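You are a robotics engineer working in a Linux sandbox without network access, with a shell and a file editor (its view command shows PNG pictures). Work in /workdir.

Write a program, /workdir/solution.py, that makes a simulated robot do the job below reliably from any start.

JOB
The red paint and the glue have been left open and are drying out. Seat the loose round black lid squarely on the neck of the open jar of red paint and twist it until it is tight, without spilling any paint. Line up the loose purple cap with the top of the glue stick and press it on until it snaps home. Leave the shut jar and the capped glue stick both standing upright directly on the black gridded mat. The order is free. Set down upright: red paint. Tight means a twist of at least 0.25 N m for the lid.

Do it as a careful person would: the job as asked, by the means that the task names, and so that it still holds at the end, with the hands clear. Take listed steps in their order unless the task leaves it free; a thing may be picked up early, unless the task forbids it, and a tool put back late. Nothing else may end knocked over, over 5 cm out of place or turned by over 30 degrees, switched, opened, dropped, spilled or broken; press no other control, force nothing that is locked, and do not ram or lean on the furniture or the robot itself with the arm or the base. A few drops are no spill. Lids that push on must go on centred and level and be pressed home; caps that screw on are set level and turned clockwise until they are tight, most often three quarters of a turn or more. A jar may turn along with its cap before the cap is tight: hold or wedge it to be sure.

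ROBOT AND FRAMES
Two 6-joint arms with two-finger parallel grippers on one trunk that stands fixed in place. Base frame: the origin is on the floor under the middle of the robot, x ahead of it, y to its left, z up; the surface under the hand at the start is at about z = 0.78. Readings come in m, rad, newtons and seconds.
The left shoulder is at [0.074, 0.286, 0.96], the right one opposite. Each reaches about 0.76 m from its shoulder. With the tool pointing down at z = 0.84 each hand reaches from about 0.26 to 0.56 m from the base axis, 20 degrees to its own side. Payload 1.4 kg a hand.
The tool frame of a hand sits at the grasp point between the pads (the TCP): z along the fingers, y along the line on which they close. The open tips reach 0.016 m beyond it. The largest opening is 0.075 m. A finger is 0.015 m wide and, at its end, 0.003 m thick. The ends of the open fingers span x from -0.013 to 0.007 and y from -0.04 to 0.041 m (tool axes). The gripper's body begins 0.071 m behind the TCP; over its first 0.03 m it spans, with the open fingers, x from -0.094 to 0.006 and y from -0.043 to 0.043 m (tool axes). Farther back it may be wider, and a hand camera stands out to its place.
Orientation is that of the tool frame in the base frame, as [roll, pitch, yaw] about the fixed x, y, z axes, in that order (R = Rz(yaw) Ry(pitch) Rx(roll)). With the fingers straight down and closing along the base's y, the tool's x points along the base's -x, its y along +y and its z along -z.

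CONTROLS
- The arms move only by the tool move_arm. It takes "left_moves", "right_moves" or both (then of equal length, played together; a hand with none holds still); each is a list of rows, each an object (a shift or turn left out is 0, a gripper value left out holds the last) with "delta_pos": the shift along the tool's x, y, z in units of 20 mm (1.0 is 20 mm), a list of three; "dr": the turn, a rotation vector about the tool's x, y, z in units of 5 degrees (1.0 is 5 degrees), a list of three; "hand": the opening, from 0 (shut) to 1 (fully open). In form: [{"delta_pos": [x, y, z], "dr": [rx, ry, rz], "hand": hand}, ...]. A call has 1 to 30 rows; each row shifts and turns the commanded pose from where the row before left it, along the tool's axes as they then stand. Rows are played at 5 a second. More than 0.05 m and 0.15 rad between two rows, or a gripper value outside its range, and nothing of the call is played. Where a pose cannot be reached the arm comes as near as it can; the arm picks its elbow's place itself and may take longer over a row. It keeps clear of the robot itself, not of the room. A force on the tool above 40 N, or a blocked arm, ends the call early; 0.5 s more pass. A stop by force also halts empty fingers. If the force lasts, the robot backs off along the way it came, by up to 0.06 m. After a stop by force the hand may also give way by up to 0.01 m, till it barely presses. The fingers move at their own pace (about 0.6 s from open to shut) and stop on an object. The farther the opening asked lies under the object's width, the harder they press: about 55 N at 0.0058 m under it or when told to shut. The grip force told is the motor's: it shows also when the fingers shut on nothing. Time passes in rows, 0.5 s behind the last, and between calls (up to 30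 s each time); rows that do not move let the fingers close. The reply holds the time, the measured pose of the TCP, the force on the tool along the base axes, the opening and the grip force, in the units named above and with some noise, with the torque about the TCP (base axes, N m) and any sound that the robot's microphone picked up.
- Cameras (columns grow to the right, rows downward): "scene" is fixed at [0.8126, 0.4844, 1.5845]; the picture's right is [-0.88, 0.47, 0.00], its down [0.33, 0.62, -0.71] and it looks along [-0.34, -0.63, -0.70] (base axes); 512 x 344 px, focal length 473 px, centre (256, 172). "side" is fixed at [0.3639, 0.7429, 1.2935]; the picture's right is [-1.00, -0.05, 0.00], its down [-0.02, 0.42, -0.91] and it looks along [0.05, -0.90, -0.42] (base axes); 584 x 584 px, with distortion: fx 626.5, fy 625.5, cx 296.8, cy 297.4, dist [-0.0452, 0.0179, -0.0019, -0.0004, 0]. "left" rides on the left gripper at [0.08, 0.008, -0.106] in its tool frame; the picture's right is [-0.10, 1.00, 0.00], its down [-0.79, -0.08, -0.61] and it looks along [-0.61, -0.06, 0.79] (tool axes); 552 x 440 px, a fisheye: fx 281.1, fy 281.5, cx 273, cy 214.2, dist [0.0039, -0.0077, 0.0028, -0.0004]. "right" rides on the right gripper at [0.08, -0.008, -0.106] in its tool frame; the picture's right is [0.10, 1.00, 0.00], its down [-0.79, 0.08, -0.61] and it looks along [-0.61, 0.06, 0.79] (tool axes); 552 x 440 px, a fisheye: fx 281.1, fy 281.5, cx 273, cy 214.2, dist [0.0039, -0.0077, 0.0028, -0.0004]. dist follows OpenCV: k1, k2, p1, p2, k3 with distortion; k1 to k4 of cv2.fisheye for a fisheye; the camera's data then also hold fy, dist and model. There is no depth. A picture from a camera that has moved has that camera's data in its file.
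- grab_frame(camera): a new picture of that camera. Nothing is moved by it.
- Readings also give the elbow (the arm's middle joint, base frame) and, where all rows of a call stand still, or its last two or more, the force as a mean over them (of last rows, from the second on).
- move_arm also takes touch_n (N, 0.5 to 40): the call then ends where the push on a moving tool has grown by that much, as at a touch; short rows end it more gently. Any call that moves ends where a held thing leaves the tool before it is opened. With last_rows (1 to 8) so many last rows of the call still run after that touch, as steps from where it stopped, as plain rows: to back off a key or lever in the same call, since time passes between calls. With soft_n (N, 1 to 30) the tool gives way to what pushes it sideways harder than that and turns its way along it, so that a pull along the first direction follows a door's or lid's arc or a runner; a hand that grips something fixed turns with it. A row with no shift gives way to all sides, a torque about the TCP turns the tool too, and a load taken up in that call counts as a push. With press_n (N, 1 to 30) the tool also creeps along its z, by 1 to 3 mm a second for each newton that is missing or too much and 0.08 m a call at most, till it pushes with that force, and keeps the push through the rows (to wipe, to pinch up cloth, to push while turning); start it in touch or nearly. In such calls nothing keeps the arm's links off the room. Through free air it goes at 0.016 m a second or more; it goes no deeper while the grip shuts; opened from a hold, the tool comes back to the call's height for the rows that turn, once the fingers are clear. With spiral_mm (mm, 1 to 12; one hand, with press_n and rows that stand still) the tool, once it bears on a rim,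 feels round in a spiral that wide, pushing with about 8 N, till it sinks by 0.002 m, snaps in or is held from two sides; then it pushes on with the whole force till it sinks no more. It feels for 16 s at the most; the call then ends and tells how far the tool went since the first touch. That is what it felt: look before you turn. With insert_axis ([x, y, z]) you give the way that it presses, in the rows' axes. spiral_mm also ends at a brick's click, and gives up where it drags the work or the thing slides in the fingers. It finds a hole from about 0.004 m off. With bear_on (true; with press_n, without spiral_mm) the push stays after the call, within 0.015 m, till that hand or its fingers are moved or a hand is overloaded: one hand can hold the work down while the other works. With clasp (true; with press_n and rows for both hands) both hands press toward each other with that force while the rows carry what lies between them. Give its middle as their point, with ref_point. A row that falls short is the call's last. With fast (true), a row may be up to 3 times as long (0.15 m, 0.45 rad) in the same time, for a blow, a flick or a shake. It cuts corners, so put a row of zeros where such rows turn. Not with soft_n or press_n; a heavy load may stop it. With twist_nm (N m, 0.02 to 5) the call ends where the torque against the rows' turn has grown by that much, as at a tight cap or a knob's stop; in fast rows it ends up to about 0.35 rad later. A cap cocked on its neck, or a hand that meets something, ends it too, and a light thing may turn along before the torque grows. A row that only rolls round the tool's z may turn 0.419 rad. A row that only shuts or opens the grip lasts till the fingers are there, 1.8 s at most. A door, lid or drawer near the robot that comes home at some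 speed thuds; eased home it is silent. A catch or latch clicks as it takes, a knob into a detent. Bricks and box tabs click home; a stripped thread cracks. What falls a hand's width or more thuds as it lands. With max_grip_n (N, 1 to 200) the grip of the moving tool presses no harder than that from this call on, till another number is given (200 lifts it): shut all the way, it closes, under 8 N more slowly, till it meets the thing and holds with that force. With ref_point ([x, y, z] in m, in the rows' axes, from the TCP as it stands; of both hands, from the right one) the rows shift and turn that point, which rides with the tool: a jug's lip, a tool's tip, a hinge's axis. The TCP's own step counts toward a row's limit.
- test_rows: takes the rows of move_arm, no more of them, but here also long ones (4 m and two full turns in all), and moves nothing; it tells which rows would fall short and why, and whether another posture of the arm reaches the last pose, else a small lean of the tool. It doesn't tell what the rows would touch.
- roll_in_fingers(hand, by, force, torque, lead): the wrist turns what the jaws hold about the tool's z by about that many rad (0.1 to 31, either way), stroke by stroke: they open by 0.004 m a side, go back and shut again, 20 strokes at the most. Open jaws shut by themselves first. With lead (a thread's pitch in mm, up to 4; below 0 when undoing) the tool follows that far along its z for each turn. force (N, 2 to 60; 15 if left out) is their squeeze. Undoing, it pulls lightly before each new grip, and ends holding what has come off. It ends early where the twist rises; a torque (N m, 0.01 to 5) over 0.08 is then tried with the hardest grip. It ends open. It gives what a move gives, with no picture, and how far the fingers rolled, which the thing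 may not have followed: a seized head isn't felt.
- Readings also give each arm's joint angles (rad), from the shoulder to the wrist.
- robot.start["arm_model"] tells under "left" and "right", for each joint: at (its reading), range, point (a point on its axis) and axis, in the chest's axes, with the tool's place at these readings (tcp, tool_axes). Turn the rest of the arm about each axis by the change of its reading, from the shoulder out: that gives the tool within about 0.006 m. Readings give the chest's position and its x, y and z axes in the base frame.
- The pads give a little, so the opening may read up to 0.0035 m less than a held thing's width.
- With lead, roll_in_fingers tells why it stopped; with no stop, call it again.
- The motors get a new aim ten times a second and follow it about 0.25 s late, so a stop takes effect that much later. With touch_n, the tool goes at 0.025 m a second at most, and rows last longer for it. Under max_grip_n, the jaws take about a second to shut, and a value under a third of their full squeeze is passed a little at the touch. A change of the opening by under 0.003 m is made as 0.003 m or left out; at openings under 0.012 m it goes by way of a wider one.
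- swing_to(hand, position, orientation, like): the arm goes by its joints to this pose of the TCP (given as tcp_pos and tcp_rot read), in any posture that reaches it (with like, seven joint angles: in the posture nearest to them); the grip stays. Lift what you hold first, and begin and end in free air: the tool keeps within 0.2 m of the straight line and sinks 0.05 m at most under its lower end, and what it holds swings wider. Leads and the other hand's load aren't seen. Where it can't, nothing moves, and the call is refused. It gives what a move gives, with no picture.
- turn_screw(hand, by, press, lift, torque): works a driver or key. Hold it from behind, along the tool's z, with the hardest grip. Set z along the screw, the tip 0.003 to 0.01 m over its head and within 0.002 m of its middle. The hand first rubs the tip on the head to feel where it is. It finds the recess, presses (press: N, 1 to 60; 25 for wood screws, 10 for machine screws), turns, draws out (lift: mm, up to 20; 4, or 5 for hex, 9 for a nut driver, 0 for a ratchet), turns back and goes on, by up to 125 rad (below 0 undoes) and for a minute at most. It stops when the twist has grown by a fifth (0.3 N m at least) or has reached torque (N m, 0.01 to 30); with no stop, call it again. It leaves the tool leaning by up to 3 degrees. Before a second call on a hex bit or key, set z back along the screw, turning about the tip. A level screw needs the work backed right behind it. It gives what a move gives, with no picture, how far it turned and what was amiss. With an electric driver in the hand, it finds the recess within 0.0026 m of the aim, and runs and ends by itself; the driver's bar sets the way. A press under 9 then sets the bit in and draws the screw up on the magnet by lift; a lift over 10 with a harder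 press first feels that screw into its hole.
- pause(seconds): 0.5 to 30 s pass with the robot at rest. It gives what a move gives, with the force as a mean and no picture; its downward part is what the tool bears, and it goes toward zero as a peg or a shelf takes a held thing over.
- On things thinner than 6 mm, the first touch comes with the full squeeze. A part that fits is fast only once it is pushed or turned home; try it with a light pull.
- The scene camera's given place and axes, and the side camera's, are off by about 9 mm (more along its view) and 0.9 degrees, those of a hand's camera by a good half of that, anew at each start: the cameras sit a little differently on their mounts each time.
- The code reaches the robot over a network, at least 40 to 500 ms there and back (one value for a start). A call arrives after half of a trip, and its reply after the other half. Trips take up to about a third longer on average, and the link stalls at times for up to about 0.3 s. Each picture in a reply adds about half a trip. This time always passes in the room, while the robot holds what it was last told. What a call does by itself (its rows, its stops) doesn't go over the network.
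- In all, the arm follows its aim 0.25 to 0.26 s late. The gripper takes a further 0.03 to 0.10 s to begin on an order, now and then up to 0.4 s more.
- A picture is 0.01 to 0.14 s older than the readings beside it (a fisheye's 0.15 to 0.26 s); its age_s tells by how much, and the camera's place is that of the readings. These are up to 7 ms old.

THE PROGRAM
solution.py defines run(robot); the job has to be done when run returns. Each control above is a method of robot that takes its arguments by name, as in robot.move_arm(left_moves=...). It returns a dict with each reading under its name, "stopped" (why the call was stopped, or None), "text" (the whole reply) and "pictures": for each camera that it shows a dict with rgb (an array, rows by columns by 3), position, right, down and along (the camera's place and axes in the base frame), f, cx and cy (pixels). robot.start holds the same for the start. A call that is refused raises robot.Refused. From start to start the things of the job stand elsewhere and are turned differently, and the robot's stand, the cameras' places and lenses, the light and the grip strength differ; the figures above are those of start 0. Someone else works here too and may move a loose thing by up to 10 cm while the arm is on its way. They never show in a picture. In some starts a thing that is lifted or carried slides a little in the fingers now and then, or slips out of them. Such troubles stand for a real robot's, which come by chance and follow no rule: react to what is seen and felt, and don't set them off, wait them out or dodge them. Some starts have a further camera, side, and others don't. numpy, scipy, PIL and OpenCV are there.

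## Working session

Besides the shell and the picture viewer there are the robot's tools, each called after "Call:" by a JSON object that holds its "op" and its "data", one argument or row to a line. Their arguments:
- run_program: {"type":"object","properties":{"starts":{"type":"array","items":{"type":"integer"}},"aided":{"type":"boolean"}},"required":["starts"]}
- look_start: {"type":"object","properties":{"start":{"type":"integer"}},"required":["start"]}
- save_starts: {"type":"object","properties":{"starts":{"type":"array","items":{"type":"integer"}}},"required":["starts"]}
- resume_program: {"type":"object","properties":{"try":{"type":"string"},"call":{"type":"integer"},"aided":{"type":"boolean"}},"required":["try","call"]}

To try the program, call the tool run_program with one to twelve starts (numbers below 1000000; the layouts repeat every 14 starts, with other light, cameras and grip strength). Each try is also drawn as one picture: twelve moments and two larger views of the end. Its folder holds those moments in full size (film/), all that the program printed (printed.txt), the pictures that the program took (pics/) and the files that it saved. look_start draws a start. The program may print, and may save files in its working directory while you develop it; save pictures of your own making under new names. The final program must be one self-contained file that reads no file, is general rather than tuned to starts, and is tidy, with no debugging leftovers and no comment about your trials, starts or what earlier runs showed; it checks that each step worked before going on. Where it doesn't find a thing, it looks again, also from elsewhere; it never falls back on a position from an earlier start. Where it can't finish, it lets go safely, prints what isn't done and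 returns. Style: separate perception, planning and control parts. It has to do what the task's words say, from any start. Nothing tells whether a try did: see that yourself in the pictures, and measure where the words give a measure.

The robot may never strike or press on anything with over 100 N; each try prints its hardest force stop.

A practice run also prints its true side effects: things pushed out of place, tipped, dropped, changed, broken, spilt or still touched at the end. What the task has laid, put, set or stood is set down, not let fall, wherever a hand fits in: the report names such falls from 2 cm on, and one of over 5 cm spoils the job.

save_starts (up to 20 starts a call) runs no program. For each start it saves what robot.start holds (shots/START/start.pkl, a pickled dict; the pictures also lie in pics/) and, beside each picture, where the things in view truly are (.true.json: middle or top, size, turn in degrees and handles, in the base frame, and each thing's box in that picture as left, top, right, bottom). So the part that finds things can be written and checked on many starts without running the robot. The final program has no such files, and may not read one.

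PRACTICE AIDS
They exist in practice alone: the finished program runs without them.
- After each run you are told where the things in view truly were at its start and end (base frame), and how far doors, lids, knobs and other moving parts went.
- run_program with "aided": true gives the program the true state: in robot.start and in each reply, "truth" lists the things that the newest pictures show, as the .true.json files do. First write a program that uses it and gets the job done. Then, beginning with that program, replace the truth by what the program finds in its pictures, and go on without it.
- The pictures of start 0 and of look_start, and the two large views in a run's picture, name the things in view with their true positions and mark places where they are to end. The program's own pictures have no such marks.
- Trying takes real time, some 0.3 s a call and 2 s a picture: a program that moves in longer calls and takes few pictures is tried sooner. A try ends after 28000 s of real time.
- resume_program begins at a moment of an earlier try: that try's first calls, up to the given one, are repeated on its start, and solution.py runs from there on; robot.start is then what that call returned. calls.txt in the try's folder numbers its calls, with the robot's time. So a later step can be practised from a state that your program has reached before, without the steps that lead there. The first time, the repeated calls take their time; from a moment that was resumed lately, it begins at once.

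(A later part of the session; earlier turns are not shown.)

```bash
cd /workdir && sed -n 1,330p src/p1.py
```

```text
# ---------------------------------------------------------------- geometry
import collections
import functools

import cv2
import numpy as np
from scipy.spatial import cKDTree
from scipy.spatial.distance import cdist
from scipy.spatial.transform import Rotation

UP = np.array([0.0, 0.0, 1.0])
TABLE_Z = 0.78
MAT_Z = TABLE_Z + 0.006
MAT_HALF = np.array([0.178, 0.254])
GRID_PITCH = 0.0254
GRID_CELLS = (12, 18)
TIP = np.array([0.0065, 0.0014, 0.013])   # fingertip's corner nearest the camera; y from the pad outward


def rot(v):
    return cv2.Rodrigues(np.asarray(v, float))[0]


def rotvec(R):
    return Rotation.from_matrix(R).as_rotvec()


def pose(R, p):
    T = np.eye(4)
    T[:3, :3], T[:3, 3] = R, p
    return T


def inv(T):
    return pose(T[:3, :3].T, -T[:3, :3].T @ T[:3, 3])


def apply(T, points):
    return np.asarray(points) @ T[:3, :3].T + T[:3, 3]


def nudged(T, x):
    """T shifted by x[:3] and turned about its own origin by x[3:], both along the outer axes."""
    return pose(rot(x[3:]) @ T[:3, :3], T[:3, 3] + x[:3])


def difference(A, B):
    """The nudge that takes pose B to pose A."""
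    return np.r_[A[:3, 3] - B[:3, 3], rotvec(A[:3, :3] @ B[:3, :3].T)]


def cross(a, b):
    return np.array([a[1] * b[2] - a[2] * b[1], a[2] * b[0] - a[0] * b[2], a[0] * b[1] - a[1] * b[0]])


def unit(v):
    return v / (np.linalg.norm(v, axis=-1, keepdims=True) + 1e-12)


def orthonormal(R):
    U, _, V = np.linalg.svd(R)
    return U @ V


def sigmoid(x):
    return 0.5 + 0.5 * np.tanh(0.5 * x)


def sample(image, uv, smooth=False):
    """Image values at sub-pixel places uv[..., 2]."""
    flat = uv.reshape(-1, 2).astype(np.float32)
    count = len(flat)
    flat = np.concatenate([flat, np.zeros((-count % 256 + 256, 2), np.float32)]).reshape(-1, 256, 2)
    out = cv2.remap(image, flat, None, cv2.INTER_CUBIC if smooth else cv2.INTER_LINEAR,
                    borderMode=cv2.BORDER_REPLICATE)
    return out.reshape((-1,) + image.shape[2:])[:count].reshape(uv.shape[:-1] + image.shape[2:])


def jacobian(function, size, step=1e-5):
    base = function(np.zeros(size))
    return base, np.stack([(function(d) - base) / step for d in np.eye(size) * step], -1)


# ---------------------------------------------------------------- perception

RED, PURPLE, WHITE, BLACK, OTHER = range(5)


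def blank(mask, uv, margin):
    """Zero the convex hull of these pixels in the mask."""
    hull = cv2.convexHull(np.round(np.clip(uv, -2000, 2000)).astype(np.int32))
    cv2.fillConvexPoly(mask, hull, 0)
    cv2.polylines(mask, [hull], True, 0, 2 * margin)


class Picture:
    """One picture with its lens and its pose T (camera to base)."""

    def __init__(self, data):
        self.rgb = data["rgb"].astype(np.float32)
        self.gray = cv2.cvtColor(self.rgb, cv2.COLOR_RGB2GRAY)
        self.focal = np.array([data["f"], data.get("fy", data["f"])])
        self.centre = np.array([data["cx"], data["cy"]])
        self.fisheye = data.get("model") == "fisheye"
        self.dist = np.array(data.get("dist", np.zeros(5)), float)
        self.T = pose(orthonormal(np.array([data["right"], data["down"], data["along"]]).T), data["position"])
        self.clear = np.zeros(self.gray.shape, np.float32)
        self.clear[3:-3, 3:-3] = 1
        if self.fisheye:
            v, u = np.indices(self.gray.shape)
            self.clear[np.hypot(u - self.centre[0], v - self.centre[1]) > 0.53 * self.gray.shape[1]] = 0
        self._colours = None

    def pixels(self, local):
        x, y, z = local[..., 0], local[..., 1], local[..., 2]
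        k = self.dist
        if self.fisheye:
            r = np.hypot(x, y) + 1e-12
            t = np.arctan2(r, z)
            s = t * t
            gain = t * (1 + s * (k[0] + s * (k[1] + s * (k[2] + s * k[3])))) / r
            return np.stack([x * gain, y * gain], -1) * self.focal + self.centre
        z = np.maximum(z, 1e-3)
        x, y = np.clip(x / z, -1.2, 1.2), np.clip(y / z, -1.2, 1.2)
        s = x * x + y * y
        gain = 1 + s * (k[0] + s * (k[1] + s * k[4]))
        return np.stack([x * gain + 2 * k[2] * x * y + k[3] * (s + 2 * x * x),
                         y * gain + k[2] * (s + 2 * y * y) + 2 * k[3] * x * y], -1) * self.focal + self.centre

    def project(self, points, T=None):
        T = self.T if T is None else T
        return self.pixels((np.asarray(points) - T[:3, 3]) @ T[:3, :3])

    def rays(self, uv):
        """Unit rays in the camera's axes."""
        m = (np.asarray(uv, float) - self.centre) / self.focal
        k = self.dist
        if self.fisheye:
            d = np.linalg.norm(m, axis=-1, keepdims=True) + 1e-12
            t = d
            for _ in range(4):
                s = t * t
                t = d / (1 + s * (k[0] + s * (k[1] + s * (k[2] + s * k[3]))))
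            return np.concatenate([m * np.sin(t) / d, np.cos(t)], -1)
        ray = np.concatenate([m, np.ones(m.shape[:-1] + (1,))], -1)
        for _ in range(5):
            ray[..., :2] += m - (self.pixels(ray) - self.centre) / self.focal
        return unit(ray)

    def on_plane(self, uv, z):
        """Where pixels meet the level plane at z; far away for those that miss it."""
        d = self.rays(uv) @ self.T[:3, :3].T
        return self.T[:3, 3] + d * ((z - self.T[2, 3]) / np.minimum(d[..., 2], -1e-3))[..., None]

    def clear_of(self, things):
        """The mask of the pixels to be trusted, less those that these things [(shape, pose)] cover."""
        clear = self.clear.copy()
        for shape, T in things:
            blank(clear, self.project(apply(T, shape.edges(np.array([1.0, 0, 1]), 0.01)[0])), 2)
        return clear

    @property
    def colours(self):
        """Per pixel, how much it looks red, purple, white and black, judged against the wood around."""
        if self._colours is None:
            uv = np.stack(np.meshgrid(np.arange(0, self.gray.shape[1], 3), np.arange(0, self.gray.shape[0], 3)), -1)
            p = self.on_plane(uv, TABLE_Z)
            rgb = self.rgb[::3, ::3]
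            wood = ((np.abs(p[..., 0] - 0.45) < 0.2) & (np.abs(p[..., 1]) < 0.45) & (self.clear[::3, ::3] > 0)
                    & (rgb[..., 0] > 1.2 * rgb[..., 2]) & (rgb[..., 0] < 1.6 * rgb[..., 1]) & (rgb[..., 0] > 90))
            tone = np.median(rgb[wood], 0) if wood.sum() > 50 else np.array([200.0, 158.0, 120.0])
            balance = (np.array([0.78, 0.62, 0.47]) / tone).astype(np.float32)
            r, g, b = cv2.split(cv2.GaussianBlur(self.rgb, (0, 0), 0.6) * balance + np.float32(0.04))
            red = sigmoid((np.log(r / g) - 0.68) / 0.07) * sigmoid((np.log(r / b) - 0.6) / 0.1)
            purple = sigmoid((np.log(b / g) - 0.25) / 0.06) * sigmoid((np.log(r / g) + 0.05) / 0.05)
            plain = (1 - red) * (1 - purple)
            white = plain * sigmoid((np.log(b / r) + 0.3) / 0.04) * sigmoid((g - 0.42) / 0.04)
            black = plain * sigmoid((0.42 - r) / 0.035)
            self._colours = cv2.merge([red, purple, white, black]).astype(np.float32)
        return self._colours


def hide_gripper(picture, mount, gap, margin):
    """Mask out the hand in its own camera's picture; mount is the camera's pose in the tool frame."""
    def hide(corners):
        c = np.array(corners, float)
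        edges = c[:, None, None] + (c[None, :, None] - c[:, None, None]) * np.linspace(0, 1, 5)[:, None]
        blank(picture.clear, picture.project(edges.reshape(-1, 3), mount), margin)
    for side in (-1, 1):
        y = lambda out: side * (gap / 2 + out)
        hide([(0.0065, y(0), 0.013), (0.0065, y(0.002), 0.013), (-0.001, y(0), 0.013),
              (0.006, y(0.0085), -0.016), (-0.02, y(0), -0.016)])
        hide([(0.006, y(0.0085), -0.016), (-0.02, y(0), -0.016), (0.006, y(0), -0.016),
              (0.006, y(0.018), -0.04), (0.006, y(0), -0.045), (-0.045, y(0), -0.045)])
        hide([(0.006, y(0.018), -0.04), (0.006, y(0), -0.045), (-0.045, y(0), -0.045),
              (0.008, y(0.024), -0.075), (-0.094, y(0), -0.071), (-0.094, y(0.024), -0.075)])
    hide([(x, y, z) for x in (-0.094, 0.006) for y in (-0.05, 0.05) for z in (-0.068, -0.1)])
    picture.clear[int(picture.project([0.0, 0.0, -0.08], mount)[1]):] = 0


def find_fingertip(gray, guess):
    """The pixel of a dark fingertip against a bright ground, or None."""
    x0, y0 = int(guess[0]) - 45, int(guess[1]) - 45
    zoom = cv2.resize(gray[y0:y0 + 100, x0:x0 + 90], None, fx=4, fy=4, interpolation=cv2.INTER_CUBIC)
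    ground, finger = np.percentile(zoom[:160], 60), np.percentile(zoom[300:], 15)
    count, labels, stats, _ = cv2.connectedComponentsWithStats((zoom < (ground + finger) / 2).astype(np.uint8))
    if count < 2 or ground < finger + 50:
        return None
    blob = labels == 1 + np.argmax(stats[1:, cv2.CC_STAT_AREA])
    rows, cols = np.nonzero(blob)
    top = rows.min()
    if not 8 < top < 310 or any(blob[top + 4 * d].sum() > 4 * w for d, w in ((2, 9), (10, 20), (20, 32))):
        return None
    return (np.array([cols[rows <= top + 5].mean(), top - 0.5]) + 0.5) / 4 - 0.5 + (x0, y0)


def mount_from_fingertips(pictures, mount, gap):
    """The camera's pose in the tool frame that puts both fingertips where they show, or None.

    Over pictures from several places only the fingers stay dark, as they ride with the camera."""
    picture, brightest = pictures[0], np.max([p.gray for p in pictures], 0)
    tips = np.array([[TIP[0], side * (gap / 2 + TIP[1]), TIP[2]] for side in (-1, 1)])
    seen = [find_fingertip(brightest, uv) for uv in picture.project(tips, mount)]
    if any(uv is None for uv in seen):
        return None
    weight = np.diag(1 / np.array([0.005] * 3 + [0.006] * 3) ** 2)
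    x = np.zeros(6)
    for _ in range(4):
        e, J = jacobian(lambda d: (picture.project(tips, nudged(mount, x + d)) - seen).ravel() / 0.25, 6)
        x -= np.linalg.solve(J.T @ J + weight, J.T @ e + weight @ x)
    return nudged(mount, x) if x @ weight @ x < 36 else None


class Shape:
    """A round thing: its outline as (radius, height) in mm from foot to top, and the colour up to each next corner."""

    def __init__(self, name, outline):
        self.name, self.outline = name, outline
        self.r, self.z = np.array([o[:2] for o in outline], float).T / 1000
        self.colour = np.array([o[2] for o in outline[:-1]])
        self.height, self.radius = self.z.max(), self.r.max()

    def cast(self, eye, rays):
        """Colour of, and distance to, the first surface on each ray (the thing's own frame); OTHER for a miss."""
        d = rays[:, None]
        r0, z0, dr, dz = self.r[:-1], self.z[:-1], np.diff(self.r), np.diff(self.z)
        flat = np.abs(dz) < 1e-7
        slope = dr / np.where(flat, 1, dz)
        radius0, growth = r0 + slope * (eye[2] - z0), slope * d[..., 2]
        a = d[..., 0] ** 2 + d[..., 1] ** 2 - growth ** 2 + 1e-14
        b = eye[0] * d[..., 0] + eye[1] * d[..., 1] - radius0 * growth
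        disc = b * b - a * (eye[0] ** 2 + eye[1] ** 2 - radius0 ** 2)
        root = np.sqrt(np.maximum(disc, 0))
        level = (z0 - eye[2]) / (d[..., 2] + 1e-14)
        best = np.full(level.shape, np.inf)
        for sign in (-1, 1):
            t = np.where(flat, level, (-b + sign * root) / a)
            p = eye + d * t[..., None]
            part = np.where(flat, (np.hypot(p[..., 0], p[..., 1]) - r0) / (dr + 1e-14), (p[..., 2] - z0) / (dz + 1e-14))
            best = np.minimum(best, np.where((flat | (disc > 0)) & (t > 0) & (part >= 0) & (part <= 1), t, np.inf))
        depth = best.min(1)
        return np.where(np.isfinite(depth), self.colour[best.argmin(1)], OTHER), depth

    def edges(self, eye, spacing):
        """Points and directions along the rims and the side contours seen from eye."""
        points, along = [], []
        for r, z in zip(self.r, self.z):
            if r > 0:
                a = np.linspace(0, 2 * np.pi, max(16, int(2 * np.pi * r / spacing)), endpoint=False)
                points.append(np.c_[r * np.cos(a), r * np.sin(a), np.full(len(a), z)])
                along.append(np.c_[-np.sin(a), np.cos(a), np.zeros(len(a))])
        for r, z, dr, dz in zip(self.r, self.z, np.diff(self.r), np.diff(self.z)):
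            cosine = (r + dr / dz * (eye[2] - z)) / np.hypot(eye[0], eye[1]) if dz > 0 else 2
            if abs(cosine) < 1:
                count = max(1, int(dz / spacing))
                f = (np.arange(count) + 0.5)[:, None] / count
                for a in np.arctan2(eye[1], eye[0]) + np.arccos(cosine) * np.array([-1, 1]):
                    step = np.array([dr * np.cos(a), dr * np.sin(a), dz])
                    points.append(np.array([r * np.cos(a), r * np.sin(a), z]) + f * step)
                    along.append(np.tile(unit(step), (count, 1)))
        return np.concatenate(points), np.concatenate(along)


def cast_scene(picture, things, uv):
    """Colour, distance and index of the nearest of things [(shape, pose)] at each pixel."""
    rays = picture.rays(uv) @ picture.T[:3, :3].T
    hits = [shape.cast(apply(inv(T), picture.T[:3, 3]), rays @ T[:3, :3]) for shape, T in things]
    colours, depths = np.array([h[0] for h in hits]), np.array([h[1] for h in hits])
    first = depths.argmin(0)
    return colours[first, np.arange(len(uv))], depths.min(0), first


def match_edges(picture, shape, T, reach, others=()):
    """Find the thing's colour edges within reach pixels of where pose T puts them.

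    Returns the edge points (own frame), the pixels found, the edges' normals, and how many were looked for."""
    eye = apply(inv(T), picture.T[:3, 3])
    points, along = shape.edges(eye, 2.5 * np.linalg.norm(eye) / picture.focal[0])
    uv = picture.project(apply(T, points))
    tangent = unit(picture.project(apply(T, points + 1e-4 * along)) - uv)
    normal = np.c_[-tangent[:, 1], tangent[:, 0]]
    scene = [(shape, T)] + list(others)
    near, far = ([cast_scene(picture, scene, uv + s * d * normal) for s in (-1, 1)] for d in (0.1, 1.8))
    distance = np.linalg.norm(points - eye, axis=1)
    keep = ((near[0][0] != near[1][0]) & (near[0][0] == far[0][0]) & (near[1][0] == far[1][0])
            & (np.minimum(near[0][1], near[1][1]) > 0.96 * distance)
            & (sample(picture.clear, uv) > 0.99))
    points, uv, normal = points[keep], uv[keep], normal[keep]
    sides = [near[0][0][keep], near[1][0][keep]]
    steps = np.arange(-np.ceil(reach) - 2, np.ceil(reach) + 2.1, 0.5)
    line = uv[:, None] + normal[:, None] * steps[:, None]
    rgb, colours = sample(picture.rgb, line, True), sample(picture.colours, line)
    strength = np.linalg.norm(rgb[:, 5:-3] - rgb[:, 3:-5], axis=-1) + np.linalg.norm(rgb[:, 6:-2] - rgb[:, 2:-6], axis=-1) / 2
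    index = np.arange(len(uv))
    score = np.minimum(strength, 60) + 0.1 * strength
    for mine, theirs, window in ((sides[0], sides[1], slice(0, -8)), (sides[1], sides[0], slice(8, None))):
        like = colours[index, window, np.where(mine == OTHER, theirs, mine)]
        score *= np.where((mine == OTHER)[:, None], 1 - like, like)
    score[:, 1:-1] *= (strength[:, 1:-1] >= strength[:, 2:]) & (strength[:, 1:-1] >= strength[:, :-2])
    score[:, [0, -1]] = 0
    best = np.clip((score / (1 + (steps[4:-4] / reach) ** 2)).argmax(1), 1, score.shape[1] - 2)
    a, b, c = (strength[index, best + k] for k in (-1, 0, 1))
    offset = steps[4:-4][best] + 0.25 * (a - c) / np.minimum(a - 2 * b + c, -1e-6)
    found = uv + normal * offset[:, None]
    good = (score[index, best] > 8) & (sample(picture.clear, found) > 0.99)
    return points[good], found[good], normal[good], len(uv)


def grid_lines():
    """Points on the mat's grid lines between the crossings, and the direction across each line."""
```

```bash
cd /workdir && sed -n 330,600p src/p1.py
```

```text
    """Points on the mat's grid lines between the crossings, and the direction across each line."""
    points, across = [], []
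    for f in (0.25, 0.5, 0.75):
        for i in range(-6, 7):
            points += [(i, j + f, 0) for j in range(-9, 9)]
            across += [(1, 0, 0)] * 18
        for j in range(-9, 10):
            points += [(i + f, j, 0) for i in range(-6, 6)]
            across += [(0, 1, 0)] * 12
    return np.array(points) * GRID_PITCH, np.array(across, float)


GRID_POINTS, GRID_ACROSS = grid_lines()


def ridges(picture):
    """How much each pixel looks like a thin bright line on a dark ground."""
    fine = cv2.GaussianBlur(picture.gray, (0, 0), 0.8)
    dark = cv2.erode(fine, np.ones((7, 7))) < 120
    return (fine - cv2.GaussianBlur(picture.gray, (0, 0), 2.5)) * dark * picture.clear


def match_grid(picture, ridge, T, mat, share):
    """Find the grid lines within a share of their pitch of where camera pose T and mat pose mat put them."""
    points, across = apply(mat, GRID_POINTS), GRID_ACROSS @ mat[:3, :3].T
    uv = picture.project(points, T)
    tangent = unit(picture.project(points + 1e-3 * np.cross(UP, across), T) - uv)
    normal = np.c_[-tangent[:, 1], tangent[:, 0]]
    pitch = np.abs(((picture.project(points + 1e-3 * across, T) - uv) * normal).sum(1)) * GRID_PITCH * 1e3
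    keep = (pitch > 5) & (sample(picture.clear, uv) > 0.99)
    points, uv, normal, reach = points[keep], uv[keep], normal[keep], np.maximum(pitch[keep] * share, 1.5)
    steps = np.linspace(-1, 1, 17)
    values = sample(ridge, uv[:, None] + normal[:, None] * (steps * reach[:, None])[..., None], True)
    peak = values.argmax(1)
    good = (peak > 0) & (peak < 16) & (values.max(1) > 3)
    a, b, c = (values[good, peak[good] + k] for k in (-1, 0, 1))
    offset = (steps[peak[good]] + (a - c) / np.minimum(a - 2 * b + c, -1e-6) / 16) * reach[good]
    return points[good], uv[good] + normal[good] * offset[:, None], normal[good], len(uv)


def grid_contrast(picture, ridge, T, mat):
    """For the weaker way of the grid, how much brighter its solid lines show than the dashed ones midway between them."""
    across = GRID_ACROSS * GRID_PITCH / 2
    uv = picture.project(apply(mat, GRID_POINTS + across * np.array([0, -1, 1])[:, None, None]), T)
    seen = (sample(picture.clear, uv) > 0.99).all(0) & (np.linalg.norm(uv[1] - uv[2], axis=1) > 6)
    solid, before, after = np.clip(sample(ridge, uv), 0, None)
    return min((solid[way].sum() + 10) / ((before + after)[way].sum() / 2 + 30) for way in (GRID_ACROSS[:, :2].T > 0) & seen)


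def square_to_grid(picture, mat):
    """The camera's orientation that makes the straight edges on and near the mat run along its sides."""
    smooth = cv2.GaussianBlur(picture.gray, (0, 0), 0.7)
    gx, gy = cv2.Scharr(smooth, -1, 1, 0) / 32, cv2.Scharr(smooth, -1, 0, 1) / 32
    xx, xy, yy = (cv2.GaussianBlur(m, (0, 0), 1.5) for m in (gx * gx, gx * gy, gy * gy))
    straight = np.hypot(xx - yy, 2 * xy) > 0.8 * (xx + yy)
    v, u = np.nonzero(straight & (gx * gx + gy * gy > 6) & (cv2.erode(picture.clear, np.ones((5, 5))) > 0))
    uv = np.c_[u, v].astype(float)
    near = (np.abs(apply(inv(mat), picture.on_plane(uv, MAT_Z))[:, :2]) < MAT_HALF + 0.04).all(1)
    angle = 0.5 * np.arctan2(2 * xy, xx - yy)[v, u][near]
    uv = uv[near]
    rays = picture.rays(uv) @ picture.T[:3, :3].T
    planes = unit(np.cross(rays, picture.rays(uv + 0.5 * np.c_[-np.sin(angle), np.cos(angle)]) @ picture.T[:3, :3].T))

    def angles(turn):
        axes = rot(turn).T @ mat[:3, :2]
        return planes @ axes / np.sqrt(1.001 - (rays @ axes) ** 2)

    turn = np.zeros(3)
    for scale in (0.15, 0.1, 0.1, 0.07, 0.05, 0.05, 0.04, 0.04, 0.03, 0.03):
        e, J = jacobian(lambda d: angles(turn + d), 3)
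        pick = np.arange(len(e)), np.abs(e).argmin(1)
        e, J = e[pick], J[pick]
        w = 1 / (1 + (e / scale) ** 2) ** 2
        turn -= np.linalg.solve((J.T * w) @ J + 0.3 * np.eye(3), (J.T * w) @ e + 0.3 * turn)
    return rot(turn) @ picture.T[:3, :3]


def slide_onto_grid(picture, ridge, T, mat, span):
    """The shift of camera pose T, up to span in height and half a cell sideways, that fits the solid lines best."""
    places = [np.arange(-half - 0.05, half + 0.05, 0.001) for half in MAT_HALF]
    plane = np.stack(np.meshgrid(*places, [0.0], indexing="ij"), -1)[:, :, 0]
    eye = apply(inv(mat), T[:3, 3])
    lines = np.clip(sample(ridge, picture.project(apply(mat, plane), T)), 0, 15)
    lines *= np.linalg.norm(plane - eye, axis=-1) < 3 * eye[2]
    rises, shifts = np.arange(-span, span, 0.001), np.arange(-GRID_PITCH / 2, GRID_PITCH / 2, 0.0005)
    scale = (eye[2] / (eye[2] + rises))[:, None, None]
    scores = []
    for axis, run in enumerate([(1, 7), (7, 1)]):
        profile = cv2.erode(lines, np.ones(run)).sum(1 - axis)
        teeth = (np.arange(GRID_CELLS[axis] + 1) - GRID_CELLS[axis] / 2) * GRID_PITCH
        scores.append(np.interp(eye[axis] + (teeth - eye[axis] - shifts[:, None]) * scale, places[axis], profile).sum(-1))
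    best = (scores[0].max(1) + scores[1].max(1)).argmax()
    shift = [shifts[scores[0][best].argmax()], shifts[scores[1][best].argmax()], rises[best]]
    return pose(T[:3, :3], T[:3, 3] + mat[:3, :3] @ shift)


def count_cells(picture, T, mat):
    """Camera pose T, moved by whole grid cells so that the mat's rim lies where the picture turns from mat to wood."""
    cells = np.arange(-2, 3) * GRID_PITCH
    for axis in (0, 1):
        rim = np.zeros((2, 2, 60, 3))
        rim[..., 1 - axis] = np.linspace(-0.9, 0.9, 60) * MAT_HALF[1 - axis]
        rim[..., axis] = np.outer(MAT_HALF[axis] + np.array([0.007, -0.007]), [-1, 1])[..., None]
        uv = picture.project(apply(mat, rim) - cells[:, None, None, None, None] * mat[:3, axis], T)
        wood, clear = sample(woodness(picture), uv), sample(picture.clear, uv)
        score = ((wood[:, 0] - wood[:, 1]) * clear[:, 0] * clear[:, 1]).sum((1, 2))
        T = pose(T[:3, :3], T[:3, 3] + cells[(score - 40 * np.abs(cells)).argmax()] * mat[:3, axis])
    return T


def woodness(picture):
    """Per pixel, 1 for the bright, warm table and 0 for the dark, neutral mat."""
    return (np.clip((picture.rgb[..., 0] - picture.rgb[..., 2]) / 40, 0, 1) + np.clip((picture.gray - 70) / 80, 0, 1)) / 2


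def find_mat(pictures):
    """The mat's rough pose from where its rim shows best, or None."""
    cell = 0.005
    xs, ys = np.arange(0.2, 1.15, cell), np.arange(-0.65, 0.65, cell)
    plane = np.stack(np.meshgrid(xs, ys, [MAT_Z], indexing="ij"), -1)[:, :, 0]
    wood = 0
    for picture in pictures:
        uv = picture.project(plane)
        wood = wood + (sample(woodness(picture), uv) - 0.5) * sample(picture.clear, uv) * (0.4 if picture.fisheye else 1)
    offsets = np.stack(np.meshgrid(*[np.arange(-68, 69) * cell] * 2, [0], indexing="ij"), -1)[:, :, 0]
    best = (0.25, None)
    for yaw in np.radians(np.arange(-20, 21)):
        beyond = (np.abs(offsets @ rot([0, 0, yaw]))[..., :2] - MAT_HALF).max(-1)
        template = np.clip(beyond / 0.008, -1, 1) * np.clip((0.03 - np.abs(beyond)) / 0.01, 0, 1)
        score = cv2.filter2D(wood, -1, template / np.abs(template).sum(), borderType=cv2.BORDER_CONSTANT)
        i, j = np.unravel_index(score.argmax(), score.shape)
        if score[i, j] > best[0] / 2.5:
            best = (2.5 * score[i, j], pose(rot([0, 0, yaw]), plane[i, j]))
    return best[1]


def lock_onto_grid(picture, ridge, T, mat, prior):
    """Refine camera pose T on the grid. Returns the pose, its information matrix, the lines hit and their share."""
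    x = np.zeros(6)
    for share in (0.3, 0.2, 0.15, 0.1, 0.1):
        points, found, normal, tried = match_grid(picture, ridge, nudged(T, x), mat, share)
        if len(points) < 30:
            return T, np.zeros((6, 6)), 0, 0.0
        for _ in range(3):
            e, J = jacobian(lambda d: ((picture.project(points, nudged(T, x + d)) - found) * normal).sum(1), 6)
            w = 1 / (1 + (e / (5 * share)) ** 2) ** 2
            H = (J.T * w) @ J
            x -= np.linalg.solve(H + prior, (J.T * w) @ e + prior @ x)
    hits = int((np.abs(e) < 0.5).sum())
    return nudged(T, x), H, hits, hits / tried


def pose_from_grid(picture, mat, doubt):
    """The camera's pose by the grid, with its information matrix, or None; doubt is the covariance of picture.T."""
    ridge, prior = ridges(picture), np.linalg.inv(doubt)
    spread = np.sqrt(np.trace(doubt[:3, :3]) + 0.04 * np.trace(doubt[3:, 3:]))
    best = (0.0, None)
    for afresh in (False, True):
        T = picture.T
        if afresh:
            T = pose(square_to_grid(picture, mat), T[:3, 3])
            T = slide_onto_grid(picture, ridge, T, mat, np.clip(2 * spread, 0.008, 0.03))
            T = count_cells(picture, lock_onto_grid(picture, ridge, T, mat, np.diag([1e4] * 3 + [1e3] * 3))[0], mat)
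        elif spread > 0.02:
            continue
        T, H, hits, share = lock_onto_grid(picture, ridge, T, mat, prior / 9)
        contrast, jump = grid_contrast(picture, ridge, T, mat), difference(T, picture.T)
        plausible = jump @ np.linalg.solve(4 * doubt + np.linalg.inv(H + prior / 100), jump) < 25
        if plausible and hits > (250 if spread > 0.02 else 60) and contrast > 1.4 and hits * contrast > best[0]:
            best = (hits * contrast, (T, H))
            if share > 0.6 and contrast > 2:
                break
    return best[1]


JAR = Shape("jar", [(0, 0, RED), (24.15, 0, RED), (26.15, 3.2, RED), (26.15, 30, RED), (23, 38.7, RED), (19.82, 44.1, BLACK),
                    (22.44, 44.1, BLACK), (22.44, 46.3, BLACK), (19.82, 46.3, RED), (19.82, 58.07, RED), (17.8, 58.07, RED),
                    (17.8, 30, RED), (0, 30)])
STICK = Shape("glue stick", [(0, 0, PURPLE), (11.6, 0, PURPLE), (11.6, 15, WHITE), (11.6, 55.9, PURPLE), (11.6, 61.1, PURPLE),
                             (9.71, 61.1, PURPLE), (9.71, 71.5, PURPLE), (8.59, 71.5, WHITE), (8.59, 78.7, WHITE), (0, 78.7)])
CAP = Shape("cap", [(0, 0, PURPLE), (11.36, 0, PURPLE), (11.36, 25.4, PURPLE), (0, 25.4)])
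LID = Shape("lid", [(0, 0, BLACK), (22.67, 0, BLACK), (22.67, 11.56, BLACK), (21.87, 12.36, BLACK), (0, 12.36)])
SHUT_JAR = Shape("shut jar", JAR.outline[:8] + [(19.82, 46.3, RED), (19.82, 49, BLACK), (22.67, 49, BLACK),
                                                (22.67, 60.56, BLACK), (21.87, 61.36, BLACK), (0, 61.36)])
CAPPED_STICK = Shape("capped stick", STICK.outline[:4] + [(11.36, 87.4, PURPLE), (0, 87.4)])
CLOSED = {JAR: SHUT_JAR, STICK: CAPPED_STICK}
CAP_HOME, LID_START = 0.062, 0.052      # heights of their lower rims over the stick's and the jar's foot


def level_axes(aside):
    """Axes ahead, aside and up, as rows."""
    aside = unit(aside * np.array([1, 1, 0]))
    return np.array([cross(aside, UP), aside, UP])


def fit_pose(picture, shape, T, spread, reaches, others=(), aside=(0, 1, 0)):
    """Refine a thing's pose T on its edges, within the spread for its shift ahead, aside and up, its roll and its pitch.

    Returns the pose, the number of edge points that lie on the outline and their share of those looked for."""
    axes = np.kron(np.eye(2), level_axes(aside))
    prior = axes.T @ np.diag(1 / np.r_[spread, 1e-4] ** 2) @ axes
    x = np.zeros(6)
    for reach in reaches:
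        points, found, normal, tried = match_edges(picture, shape, nudged(T, x), reach, others)
        if len(points) < 8:
            return T, 0, 0.0
        for _ in range(3):
            e, J = jacobian(lambda d: ((picture.project(apply(nudged(T, x + d), points)) - found) * normal).sum(1), 6)
            w = 1 / (1 + (e / (0.35 * reach)) ** 2) ** 2
            x -= np.linalg.solve((J.T * w) @ J + prior, (J.T * w) @ e + prior @ x)
    hits = int((np.abs(e) < 0.7).sum())
    return nudged(T, x), hits, hits / tried


def likeness(colours, shape, expected):
    """How well sampled colours fit the expected ones; the jar's white label may stand in for its red."""
    like = np.take_along_axis(colours, np.broadcast_to(expected, colours.shape[:-1])[..., None], -1)[..., 0]
    return like + 0.7 * colours[..., WHITE] * (expected == RED)


def probes(shape):
    """Points on and just beside a standing thing, with x toward the viewer, and the colours expected on it."""
    heights = np.linspace(0.1, 0.9, 3 + int(shape.height / 0.012)) * shape.height
    on, expected = [], []
    for z in heights:
        colour, depth = shape.cast(np.array([1.0, 0, z]), np.array([[-1.0, 0, 0]]))
        on += [((1 - depth[0]) * np.cos(a), (1 - depth[0]) * np.sin(a), z) for a in (-0.7, 0, 0.7)]
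        expected += [colour[0]] * 3
    ring = np.array([(np.cos(a), np.sin(a), 0) for a in np.arange(8) * np.pi / 4])
    on += list(ring * 0.6 * shape.r[shape.z == shape.height].max() + UP * shape.height)
    expected += [shape.colour[-1]] * 8
    beside = ring * (shape.radius + 0.006)
    beside = np.r_[beside[[-2, -1, 0, 1, 2]], beside[2:7] + UP * shape.height, beside[[2, 6]] + UP * shape.height / 2]
    return np.array(on), np.array(expected), beside


def score_places(picture, mask, shape, places):
    """For each place on the table, how much the picture looks as if the thing stood there."""
    on, expected, beside = probes(shape)
    toward = unit((picture.T[:3, 3] - places) * [1, 1, 0])
    axes = np.stack([toward, np.cross(UP, toward), np.broadcast_to(UP, toward.shape)], 1)
    uv = picture.project(places[:, None] + np.r_[on, beside] @ axes)
    colours, clear = sample(picture.colours, uv), sample(mask, uv)
    like, seen = likeness(colours[:, :len(on)], shape, expected), clear[:, :len(on)]
    own = (colours[:, :len(on), shape.colour[0]] * seen).sum(1) / (expected == shape.colour[0]).sum()
    spill = (colours[:, len(on):, shape.colour[0]] * clear[:, len(on):] + 0.3 * (1 - clear[:, len(on):])).mean(1)
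    return ((like * seen).sum(1) / (0.5 * seen.sum(1) + 0.5 * len(on)) - spill) * np.minimum(1, own / 0.4)


def agreement(picture, shape, T, others=()):
    """How well the colours within the thing's outline fit (0 to 1), and the share of it that is in plain view."""
    box = picture.project(apply(T, [(x, y, z) for x in (-shape.radius, shape.radius)
                                    for y in (-shape.radius, shape.radius) for z in (0, shape.height)]))
    uv = np.stack(np.meshgrid(*np.linspace(box.min(0), box.max(0), 24).T), -1).reshape(-1, 2)
    whole = (cast_scene(picture, [(shape, T)], uv)[0] != OTHER).sum()
    expected, _, first = cast_scene(picture, [(shape, T)] + list(others), uv)
    mine = (expected != OTHER) & (first == 0) & (sample(picture.clear, uv) > 0.9)
    if not mine.any():
        return 0.0, 0.0
    return float(likeness(sample(picture.colours, uv[mine]), shape, expected[mine]).mean()), mine.sum() / whole


def search(picture, shape, places, others=()):
    """The best few of these places for a standing thing, leaving out what other known things cover."""
    score = score_places(picture, picture.clear_of(others), shape, places)
    found = []
    while len(found) < 3 and score.max() > 0.3:
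        found.append(places[score.argmax()])
        score[np.linalg.norm(places - found[-1], axis=1) < 0.025] = 0
    return found
```

```bash
cd /workdir && cat src/p2.py src/p3.py
```

```text
# ---------------------------------------------------------------- arm model

JOINTS = [0, 1, 3, 4, 5, 6]     # of the seven angles read, the third is fixed


def tool_axes(azimuth, tilt):
    """Fingers down and closing level, leaning by tilt so that they point toward the azimuth."""
    return rot([0, 0, azimuth]) @ rot([0, -tilt, 0]) @ np.diag([-1.0, 1.0, -1.0])


class Kinematics:
    """The arm as its motors read it: a yaw, three pitches, a yaw and a roll."""

    def __init__(self, start, hand):
        model, chest = start["arm_model"][hand], np.array(start["chest position"])
        self.home, self.limits = np.array(model["at"])[JOINTS], np.array(model["range"])[JOINTS]
        self.axes, self.points = unit(np.array(model["axis"])[JOINTS]), np.array(model["point"])[JOINTS] + chest
        self.home_tool = pose(orthonormal(np.array(model["tool_axes"]).T), np.array(model["tcp"]) + chest)
        self.square = np.array([0, 0, 1.5, 0, np.pi / 2, 0])
        self.square_chain = _, axes, points = self.chain(self.square)
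        along = np.linalg.lstsq(np.c_[axes[4], -axes[5]], points[5] - points[4], rcond=None)[0]
        self.square_wrist = points[4] + axes[4] * along[0]

    def chain(self, q):
        """The tool's pose, and each joint's axis and a point on it."""
        R, p, axes, points = np.eye(3), np.zeros(3), [], []
        for axis, point, angle in zip(self.axes, self.points, q - self.home):
            axes.append(R @ axis)
            points.append(R @ point + p)
            R = R @ rot(axis * angle)
            p = points[-1] - R @ point
        return pose(R, p) @ self.home_tool, np.array(axes), np.array(points)

    def tool(self, q):
        return self.chain(q)[0]

    def joints(self, T):
        """The joint angles for tool pose T with the elbow up, or None beyond the arm's length."""
        tool, axes, points = self.square_chain
        motion = T @ inv(tool)
        wrist = apply(motion, self.square_wrist) - points[0]
        yaw = np.arctan2(wrist[1], wrist[0])
        back = rot([0, 0, -yaw])
        R, wrist = back @ motion[:3, :3], back @ wrist + points[0]

        def flat(v):
            return complex(v[0], -v[2])

        def angle(axis, a, b):
            return np.arctan2(axis @ cross(a, b), a @ b)

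        pitch = np.angle(flat(cross(axes[3], R @ axes[5]) * (cross(axes[3], axes[5]) @ axes[4])) / flat(axes[4]))
        span = flat(wrist - points[1]) - flat(self.square_wrist - points[3]) * np.exp(1j * pitch)
        upper, fore = flat(points[2] - points[1]), flat(points[3] - points[2])
        cosine = (abs(span) ** 2 - abs(upper) ** 2 - abs(fore) ** 2) / (2 * abs(upper) * abs(fore))
        if abs(cosine) > 1:
            return None
        elbow = np.arccos(cosine) - np.angle(fore / upper)
        shoulder = np.angle(span / (upper + fore * np.exp(1j * elbow)))
        R = rot([0, -pitch, 0]) @ R
        swing = angle(axes[4], axes[5], R @ axes[5])
        roll = angle(axes[5], axes[4], rot(-swing * axes[4]) @ R @ axes[4])
        bend = np.angle(np.exp(1j * (pitch - shoulder - elbow)))
        return self.square + [yaw * np.sign(axes[0][2]), shoulder, elbow, bend, swing, roll]

    def margin(self, q):
        """How far the joints are from their limits, in rad."""
        return -1.0 if q is None else min((q - self.limits[:, 0]).min(), (self.limits[:, 1] - q).min())

    def weight_torques(self, q):
        """Roughly, what the arm's own weight puts on its three pitch joints."""
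        tool, axes, p = self.chain(q)
        centres = np.array([(p[1] + p[2]) / 2, (p[2] + p[3]) / 2, p[3], p[5], (p[5] + tool[:3, 3]) / 2])
        weights = 9.81 * np.array([1.4, 1.0, 0.4, 0.4, 0.7])
        return np.array([axes[j] @ cross(UP, weights[j - 1:] @ (centres[j - 1:] - p[j])) for j in (1, 2, 3)])


class Calibration:
    """Where a hand and its camera truly are for given joint readings, learned from the mat's grid.

    The state holds the joints' zero errors, the arm's shift and lean against the mat, the camera's turn on the hand,
    the joints' sag under load, and a last part for what the newest picture showed beyond all that."""

    ZERO, STAND, TURN, SAG, LOCAL = slice(0, 6), slice(6, 12), slice(12, 15), slice(15, 18), slice(18, 24)
    SPREAD = np.r_[0.01, 0.02, 0.025, 0.04, 0.03, 0.04, 0.02, 0.02, 0.005, 0.004, 0.012, 1e-4, [0.006] * 3,
                   0.001, 0.002, 0.004, [0.0007] * 3, [0.003] * 3]
    PLAY = np.array([2.4, 0.4, 0.2, 0.2, 1.0, 0.3]) * 1e-3      # half of each gear's backlash, rad

    def __init__(self, kinematics, mount):
        self.kinematics, self.mount = kinematics, mount
        self.x, self.P = np.zeros(24), np.diag(self.SPREAD ** 2)
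        self.slack = np.zeros(6)

    def moved(self, change):
        """Keep track of which flank each gear lies on."""
        self.slack = np.clip(self.slack + change, -self.PLAY, self.PLAY)

    def bend(self, q, x):
        """How far each joint truly stands from its reading."""
        return x[self.ZERO] - self.slack + np.r_[0, x[self.SAG] * self.kinematics.weight_torques(q), 0, 0]

    def stand(self, x):
        shoulder = pose(np.eye(3), self.kinematics.points[0])
        return nudged(shoulder, x[self.STAND]) @ inv(shoulder)

    def tool(self, q, x=None):
        x = self.x if x is None else x
        return nudged(self.stand(x) @ self.kinematics.tool(q + self.bend(q, x)), x[self.LOCAL])

    def camera(self, q, x=None):
        x = self.x if x is None else x
        return self.tool(q, x) @ pose(rot(x[self.TURN]), 0) @ self.mount

    def joints(self, T):
        """The readings at which the tool truly has pose T, or None."""
        true = self.kinematics.joints(inv(self.stand(self.x)) @ nudged(T, -self.x[self.LOCAL]))
        return None if true is None else true - self.bend(true - self.x[self.ZERO], self.x)

    def sensitivity(self, q):
        camera = self.camera(q)
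        return jacobian(lambda d: difference(self.camera(q, self.x + d), camera), len(self.x))[1]

    def observe(self, picture, q, mat):
        """Learn from the grid in a picture taken at readings q, and give the picture its true pose.

        Returns whether the grid was found."""
        self.x[self.LOCAL], self.P[self.LOCAL], self.P[:, self.LOCAL] = 0, 0, 0
        self.P[self.LOCAL, self.LOCAL] = np.diag(self.SPREAD[self.LOCAL] ** 2)
        picture.T, S = self.camera(q), self.sensitivity(q)
        found = pose_from_grid(picture, mat, S @ self.P @ S.T)
        if found is None:
            return False
        T, H = found
        before, prior = self.x.copy(), np.linalg.inv(self.P)
        for _ in range(3):
            S = self.sensitivity(q)
            self.P = np.linalg.inv(prior + S.T @ H @ S)
            self.x = self.x + self.P @ (S.T @ H @ difference(T, self.camera(q)) + prior @ (before - self.x))
        picture.T = self.camera(q)
        return True


# ---------------------------------------------------------------- planning

GRIP = np.array([0.002, 0.0, 0.007])      # the point between the pads that takes a thing, in the tool frame
WIDEST = 0.075
RAISED = np.array([0.0, 0.25, 1.3, 1.45, np.pi / 2, 0.0])
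MIDDLE = np.array([0.36, 0.0, TABLE_Z])   # where both hands reach with ease
HOLD_TILT, HOLD_HEIGHT = np.radians(-40), 0.023
TURN_TILT, TURN_FROM, TURN_TO, TURN_OPENING = np.radians(61), np.radians(14), np.radians(-22), 0.06
TOUCH = 100.0                             # the cost of a way on which something would be touched

Transfer = collections.namedtuple("Transfer", "arm tilt pick foot put")
Edge = collections.namedtuple("Edge", "height play")    # where a top may be caught, and how far off it still gets past
JAR_RIM, GLUE_TOP, STICK_NECK = Edge(JAR.height, 0.001), Edge(STICK.height, 0.0013), Edge(0.0715, 0.0005)


def grasp_pose(point, azimuth, tilt):
    R = tool_axes(azimuth, tilt)
    return pose(R, point - R @ GRIP)


def raised(T, height):
    return pose(T[:3, :3], T[:3, 3] + UP * height)


def stand_off(T):
    """The pose from which the hand goes in to a grasp."""
    return raised(T @ pose(np.eye(3), [0, 0, -0.035]), 0.015)


def turned(T, centre, angle):
    """T turned about the upright through centre."""
    return pose(rot(UP * angle), centre) @ pose(np.eye(3), -centre) @ T


def between_pads(grasp):
    """A round thing's pose in the tool frame once the closing pads have centred it and set it parallel to themselves."""
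    axis = grasp[:3, 2]
    return pose(rot(cross(axis, unit(axis * [1, 0, 1]))) @ grasp[:3, :3], grasp[:3, 3] * [1, 0, 1])


def over_point(arm, point, turn):
    """Joint readings with the hand as upright as it gets at this point, turned by so much from straight out; or None."""
    azimuth = np.arctan2(*(point - arm.kinematics.points[0])[1::-1]) + turn
    for tilt in np.radians(np.arange(0, 60, 4)):
        q = arm.calibration.joints(grasp_pose(point, azimuth, tilt))
        if arm.kinematics.margin(q) > 0.1 and q[2] > 0.8:
            return q
    return None


def opening_for(thing):
    return min(WIDEST, thing.width + 0.022)


@functools.cache
def hand_balls(gap_mm):
    """Balls (x, y, z, radius) that cover the fingers, the gripper and the camera, in the tool frame."""
    rows = [(9, 2, 2, 4), (2, -6, 2, 5), (-8, -11, 1, 6), (-20, -16, -1, 8), (-33, -27, -2, 9), (-49, -52, -4, 11),
            (-66, -84, -5, 12)]
    balls = [(x, side * (gap_mm / 2 + r), z, r) for z, first, last, r in rows for side in (-1, 1)
             for x in np.linspace(first, last, 1 + int((last - first) / (1.1 * r)))]
    balls += [(x, y, -82, 13) for x in np.linspace(-83, -5, 5) for y in (-32, -11, 11, 32)]
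    balls += [(-44, 0, z, 33) for z in range(-105, -200, -22)]
    balls += [(x, 0, -120, 8) for x in range(-10, 70, 13)] + [(86, 0, -116, 20)]
    return np.array(balls) / 1000


def body_balls(arm, q, gap, T=None):
    """Balls that cover the hand, the wrist and the forearm, in the base frame."""
    tool, axes, points = arm.kinematics.chain(q)
    T = arm.calibration.tool(q) if T is None else T
    wrist = points[5] + axes[5] * ((points[4] - points[5]) @ axes[5])
    motor = wrist + 0.07 * axes[4] * np.sign(axes[4] @ (wrist - points[3]))
    links = apply(T @ inv(tool), np.vstack([motor, wrist, np.linspace(points[3], points[2], 7)]))
    hand = hand_balls(round(gap * 1000))
    return np.vstack([np.c_[apply(T, hand[:, :3]), hand[:, 3]], np.c_[links, np.full(len(links), 0.047)]])


def thing_balls(shape, T):
    """Small balls along a thing's lower rim and round its middle."""
    ring = np.array([(np.cos(a), np.sin(a), 0) for a in np.arange(10) * np.pi / 5]) * (shape.radius - 0.003)
    return np.c_[apply(T, np.vstack([ring + UP * 0.003, ring + UP * shape.height / 2])), np.full(20, 0.003)]


def between(a, b):
    """The least distance between two sets of balls."""
    return (cdist(a[:, :3], b[:, :3]) - a[:, 3:] - b[:, 3]).min()


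def shortfall(value, wanted):
    return max(0.0, 1 - value / wanted) ** 2


class Planner:
    """Chooses arms, grasps, places and ways that keep the hands clear of the table and of all that is on it."""

    def __init__(self, scene, arms):
        self.scene, self.arms = scene, arms

    def crowding(self, balls, but=()):
        """A cost for how near these balls come to anything; infinite where they would touch a known thing."""
        ground, low = self.scene.ground, balls[:, 2] - balls[:, 3]
        above = low - ground.height(balls)
        room = 1.0
        for shape, T in self.scene.known(but):
            beside = np.linalg.norm(balls[:, :2] - T[:2, 3], axis=1) - shape.radius
            over = balls[:, 2] - T[2, 3] - shape.height
            room = min(room, (np.hypot(np.maximum(beside, 0), np.maximum(over, 0)) - balls[:, 3]).min())
        if above.min() < 0 or room < 0.002:
            return np.inf
        clutter = np.hypot(ground.room(balls), np.maximum(balls[:, 2] - TABLE_Z - ground.CLUTTER_HEIGHT, 0)) - balls[:, 3]
        return (6 * shortfall(room, 0.03) + 2 * shortfall(max(clutter.min(), -0.005), 0.015)
                + 2 * shortfall(above[balls[:, 3] > 0.01].min(initial=1), 0.015))

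    def cost(self, arm, poses, gap, but=()):
        """The cost of the worst of these tool poses; infinite where one is out of reach or blocked."""
        worst = 0.0
        for T in poses:
            q = arm.calibration.joints(T)
            margin = arm.kinematics.margin(q)
            if margin < 0.08 or q[2] < 0.65:
                return np.inf
            strain = 2 * shortfall(margin, 0.3) + 3 * shortfall(q[2] - 0.65, 0.45)
            worst = max(worst, strain + self.crowding(body_balls(arm, q, gap, T), but))
        return worst

    def azimuth(self, arm, point, tilt, gap, but, sweep=0.0):
        """The cost of the best direction from which to grasp at a point and turn by sweep either way, and that direction."""
        radial = np.arctan2(*(point - arm.kinematics.points[0])[1::-1])
        best = (np.inf, radial)
        for offset in sorted(np.radians(np.arange(-75, 76, 15)), key=abs):
            if 0.5 * offset ** 2 < best[0]:
                poses = [grasp_pose(point, radial + offset + turn, tilt) for turn in np.unique(np.linspace(-sweep, sweep, 5))]
                poses += [stand_off(poses[-1]), raised(poses[-1], 0.025)]
                best = min(best, (0.5 * offset ** 2 + self.cost(arm, poses, gap, but), radial + offset))
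        return best

    def transfer(self, thing, feet, base=None, sweep=0.0):
        """How best to take a thing to one of these places for its foot, perhaps on a base; None if there is no way."""
        best, gap = (np.inf, None), opening_for(thing)
        grips = [(arm, arm.tilt) for arm in self.arms if arm.load is thing]
        for arm, tilt in grips or [(arm, tilt) for tilt in np.radians(np.arange(8, 60, 6)) for arm in self.arms]:
            if 2 * tilt ** 2 >= best[0]:
                continue
            pick_cost, pick = (0.0, None) if grips else self.azimuth(arm, thing.point(thing.grip_height), tilt, gap, [thing])
            for extra, foot in feet:
                cost = 2 * tilt ** 2 + pick_cost + extra
                if cost < best[0]:
                    put_cost, put = self.azimuth(arm, foot + UP * thing.grip_height, tilt, gap, [thing, base], sweep)
                    if cost + put_cost < best[0]:
                        best = (cost + put_cost, Transfer(arm, tilt, pick, foot, put))
        return best[1]

    def free_places(self, thing, on_mat, near, count=8):
        """The best few places to stand a thing, on the mat or on the table, each with its cost."""
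        ground = self.scene.ground
        places = ground.cells[::2, ::2].reshape(-1, 3)
        inset = (ground.inset(places) if on_mat else -ground.inset(places)) - thing.shape.radius
        room = ground.room(places) - thing.shape.radius
        for shape, T in self.scene.known([thing]):
            room = np.minimum(room, np.linalg.norm(places[:, :2] - T[:2, 3], axis=1) - shape.radius - thing.shape.radius - 0.02)
        reach = np.min([np.linalg.norm(places[:, :2] - arm.kinematics.points[0, :2], axis=1) for arm in self.arms], 0)
        cost = (5 * np.maximum(1 - room / 0.05, 0) ** 2 + 5 * np.linalg.norm(places[:, :2] - near[:2], axis=1)
                + 10 * np.maximum(reach - 0.5, 0))
        cost[(inset < 0.036) | (room < 0.005) | (places[:, 0] < 0.32)] = np.inf
        found = []
        while len(found) < count and np.isfinite(cost.min()):
            found.append((cost.min(), places[cost.argmin()]))
            cost[np.linalg.norm(places - found[-1][1], axis=1) < 0.035] = np.inf
        return found

    def two_hands(self, jar, foot):
        """The cost of the best way for one hand to hold the jar at this place while the other turns its lid, and that way."""
        best = (np.inf, None)
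        for holder, turner in (self.arms, self.arms[::-1]):
            for azimuth in holder.side * np.radians(np.arange(40, 101, 10)):
                hold = grasp_pose(foot + UP * HOLD_HEIGHT, azimuth, HOLD_TILT)
                turns = [grasp_pose(foot + UP * jar.grip_height, azimuth + a, TURN_TILT) for a in (TURN_TO, 0, TURN_FROM)]
                cost = (self.cost(holder, [hold, stand_off(hold)], WIDEST, [jar])
                        + self.cost(turner, turns + [stand_off(turns[0]), stand_off(turns[2])], TURN_OPENING, [jar]))
                if cost < best[0]:
                    best = (cost, (holder, turner, azimuth))
        return best

    def path_cost(self, arm, path, gap, load=None):
        """How crowded the worst point of this joint path is, the other arm included; TOUCH and more if it is blocked."""
        other = next(a for a in self.arms if a is not arm)
        obstacle, costs = body_balls(other, other.q, other.gap), []
        for q in path:
            T = arm.calibration.tool(q)
            balls = body_balls(arm, q, gap, T)
            if load is not None:
                balls = np.vstack([balls, thing_balls(load.shape, T @ arm.grasp)])
            apart = between(balls, obstacle)
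            costs.append(np.inf if apart < 0 else self.crowding(balls, [load]) + 6 * shortfall(apart, 0.03))
        return min(max(costs), TOUCH) + 3 * np.isinf(costs).sum()

    def route(self, arm, goal, gap):
        """The cost of the best way for an empty hand, drawn up as far as the things in between need, and its joint waypoints."""
        best = (np.inf, None)
        for first, last in ((0, 0), (0.3, 0), (0, 0.3), (0.3, 0.3), (0.6, 0.3), (0.3, 0.6), (0.6, 0.6), (1, 1)):
            lifted = [q + part * (RAISED - q) * [0, 1, 1, 1, 1, 1] for q, part in ((arm.q, first), (goal, last)) if part]
            corners = [arm.q] + lifted + [goal]
            path = np.concatenate([np.linspace(a, b, 2 + int(np.abs(b - a).max() / 0.04))[1:] for a, b in zip(corners, corners[1:])])
            cost = 0.2 * (first + last)
            if cost < best[0]:
                cost += self.path_cost(arm, path, gap)
                best = (cost, corners[1:]) if cost < best[0] else best
        return best

    def carry_way(self, arm, goal):
        """Tool poses through which to bring the held thing to tool pose goal, level and as low as is clear."""
        start, best = arm.tool, (TOUCH, None)
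        top = max(start[2, 3], goal[2, 3])
        aside = np.cross(UP, unit(goal[:3, 3] - start[:3, 3]))
        for extra in (0, 0.02, 0.045, 0.08):
            ends = [raised(T, top + extra - T[2, 3]) for T in (start, goal)]
            for detour in (0, 0.05, -0.05, 0.1, -0.1):
                cost = 25 * extra + 4 * abs(detour)
                if cost >= best[0]:
                    continue
                middle = [nudged(ends[0], difference(ends[1], ends[0]) / 2 + np.r_[aside * detour, 0, 0, 0])] if detour else []
                corners = [start, ends[0]] + middle + [ends[1], goal]
                path = [arm.calibration.joints(T) for a, b in zip(corners, corners[1:]) for T in line(a, b, 0.02)]
                if all(arm.kinematics.margin(q) > 0.03 for q in path):
                    cost += self.path_cost(arm, path, arm.gap, arm.load)
                    best = (cost, corners[1:]) if cost < best[0] else best
        return best[1]


class Aim:
    """Where to hold a top over its base, given how unsure the eye is and where the top has been caught so far."""

    STEP = 0.0002

    def __init__(self, aside, tilt, play):
        self.offsets = np.stack(np.indices((41, 41)) - 20, -1) * self.STEP @ level_axes(aside)[:2]
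        doubt = np.array([0.0006 + 0.001 * np.tan(abs(tilt)), 0.0004]) + 0.3 * play
        spread = ((self.offsets @ level_axes(aside)[:2].T / doubt) ** 2).sum(-1)
        self.belief, self.play = (1 + spread / 4) ** -3, play

    def best(self):
        chance = cv2.GaussianBlur(self.belief, (0, 0), self.play / self.STEP)
        return self.offsets[np.unravel_index(chance.argmax(), chance.shape)]

    def caught_at(self, offset, play):
        self.belief *= 1 - 0.85 * np.exp(-(np.linalg.norm((self.offsets - offset)[..., :2], axis=-1) / (1.3 * play)) ** 2)


def line(start, end, step):
    """Poses from start to end that set out and arrive gently, no more than step apart."""
    move = difference(end, start)
    count = 2 + int(1.5 * max(np.linalg.norm(move[:3]) / step, np.linalg.norm(move[3:]) / (5 * step)))
    return [nudged(start, move * part) for part in (1 - np.cos(np.linspace(0, np.pi, count + 1)[1:])) / 2]
```

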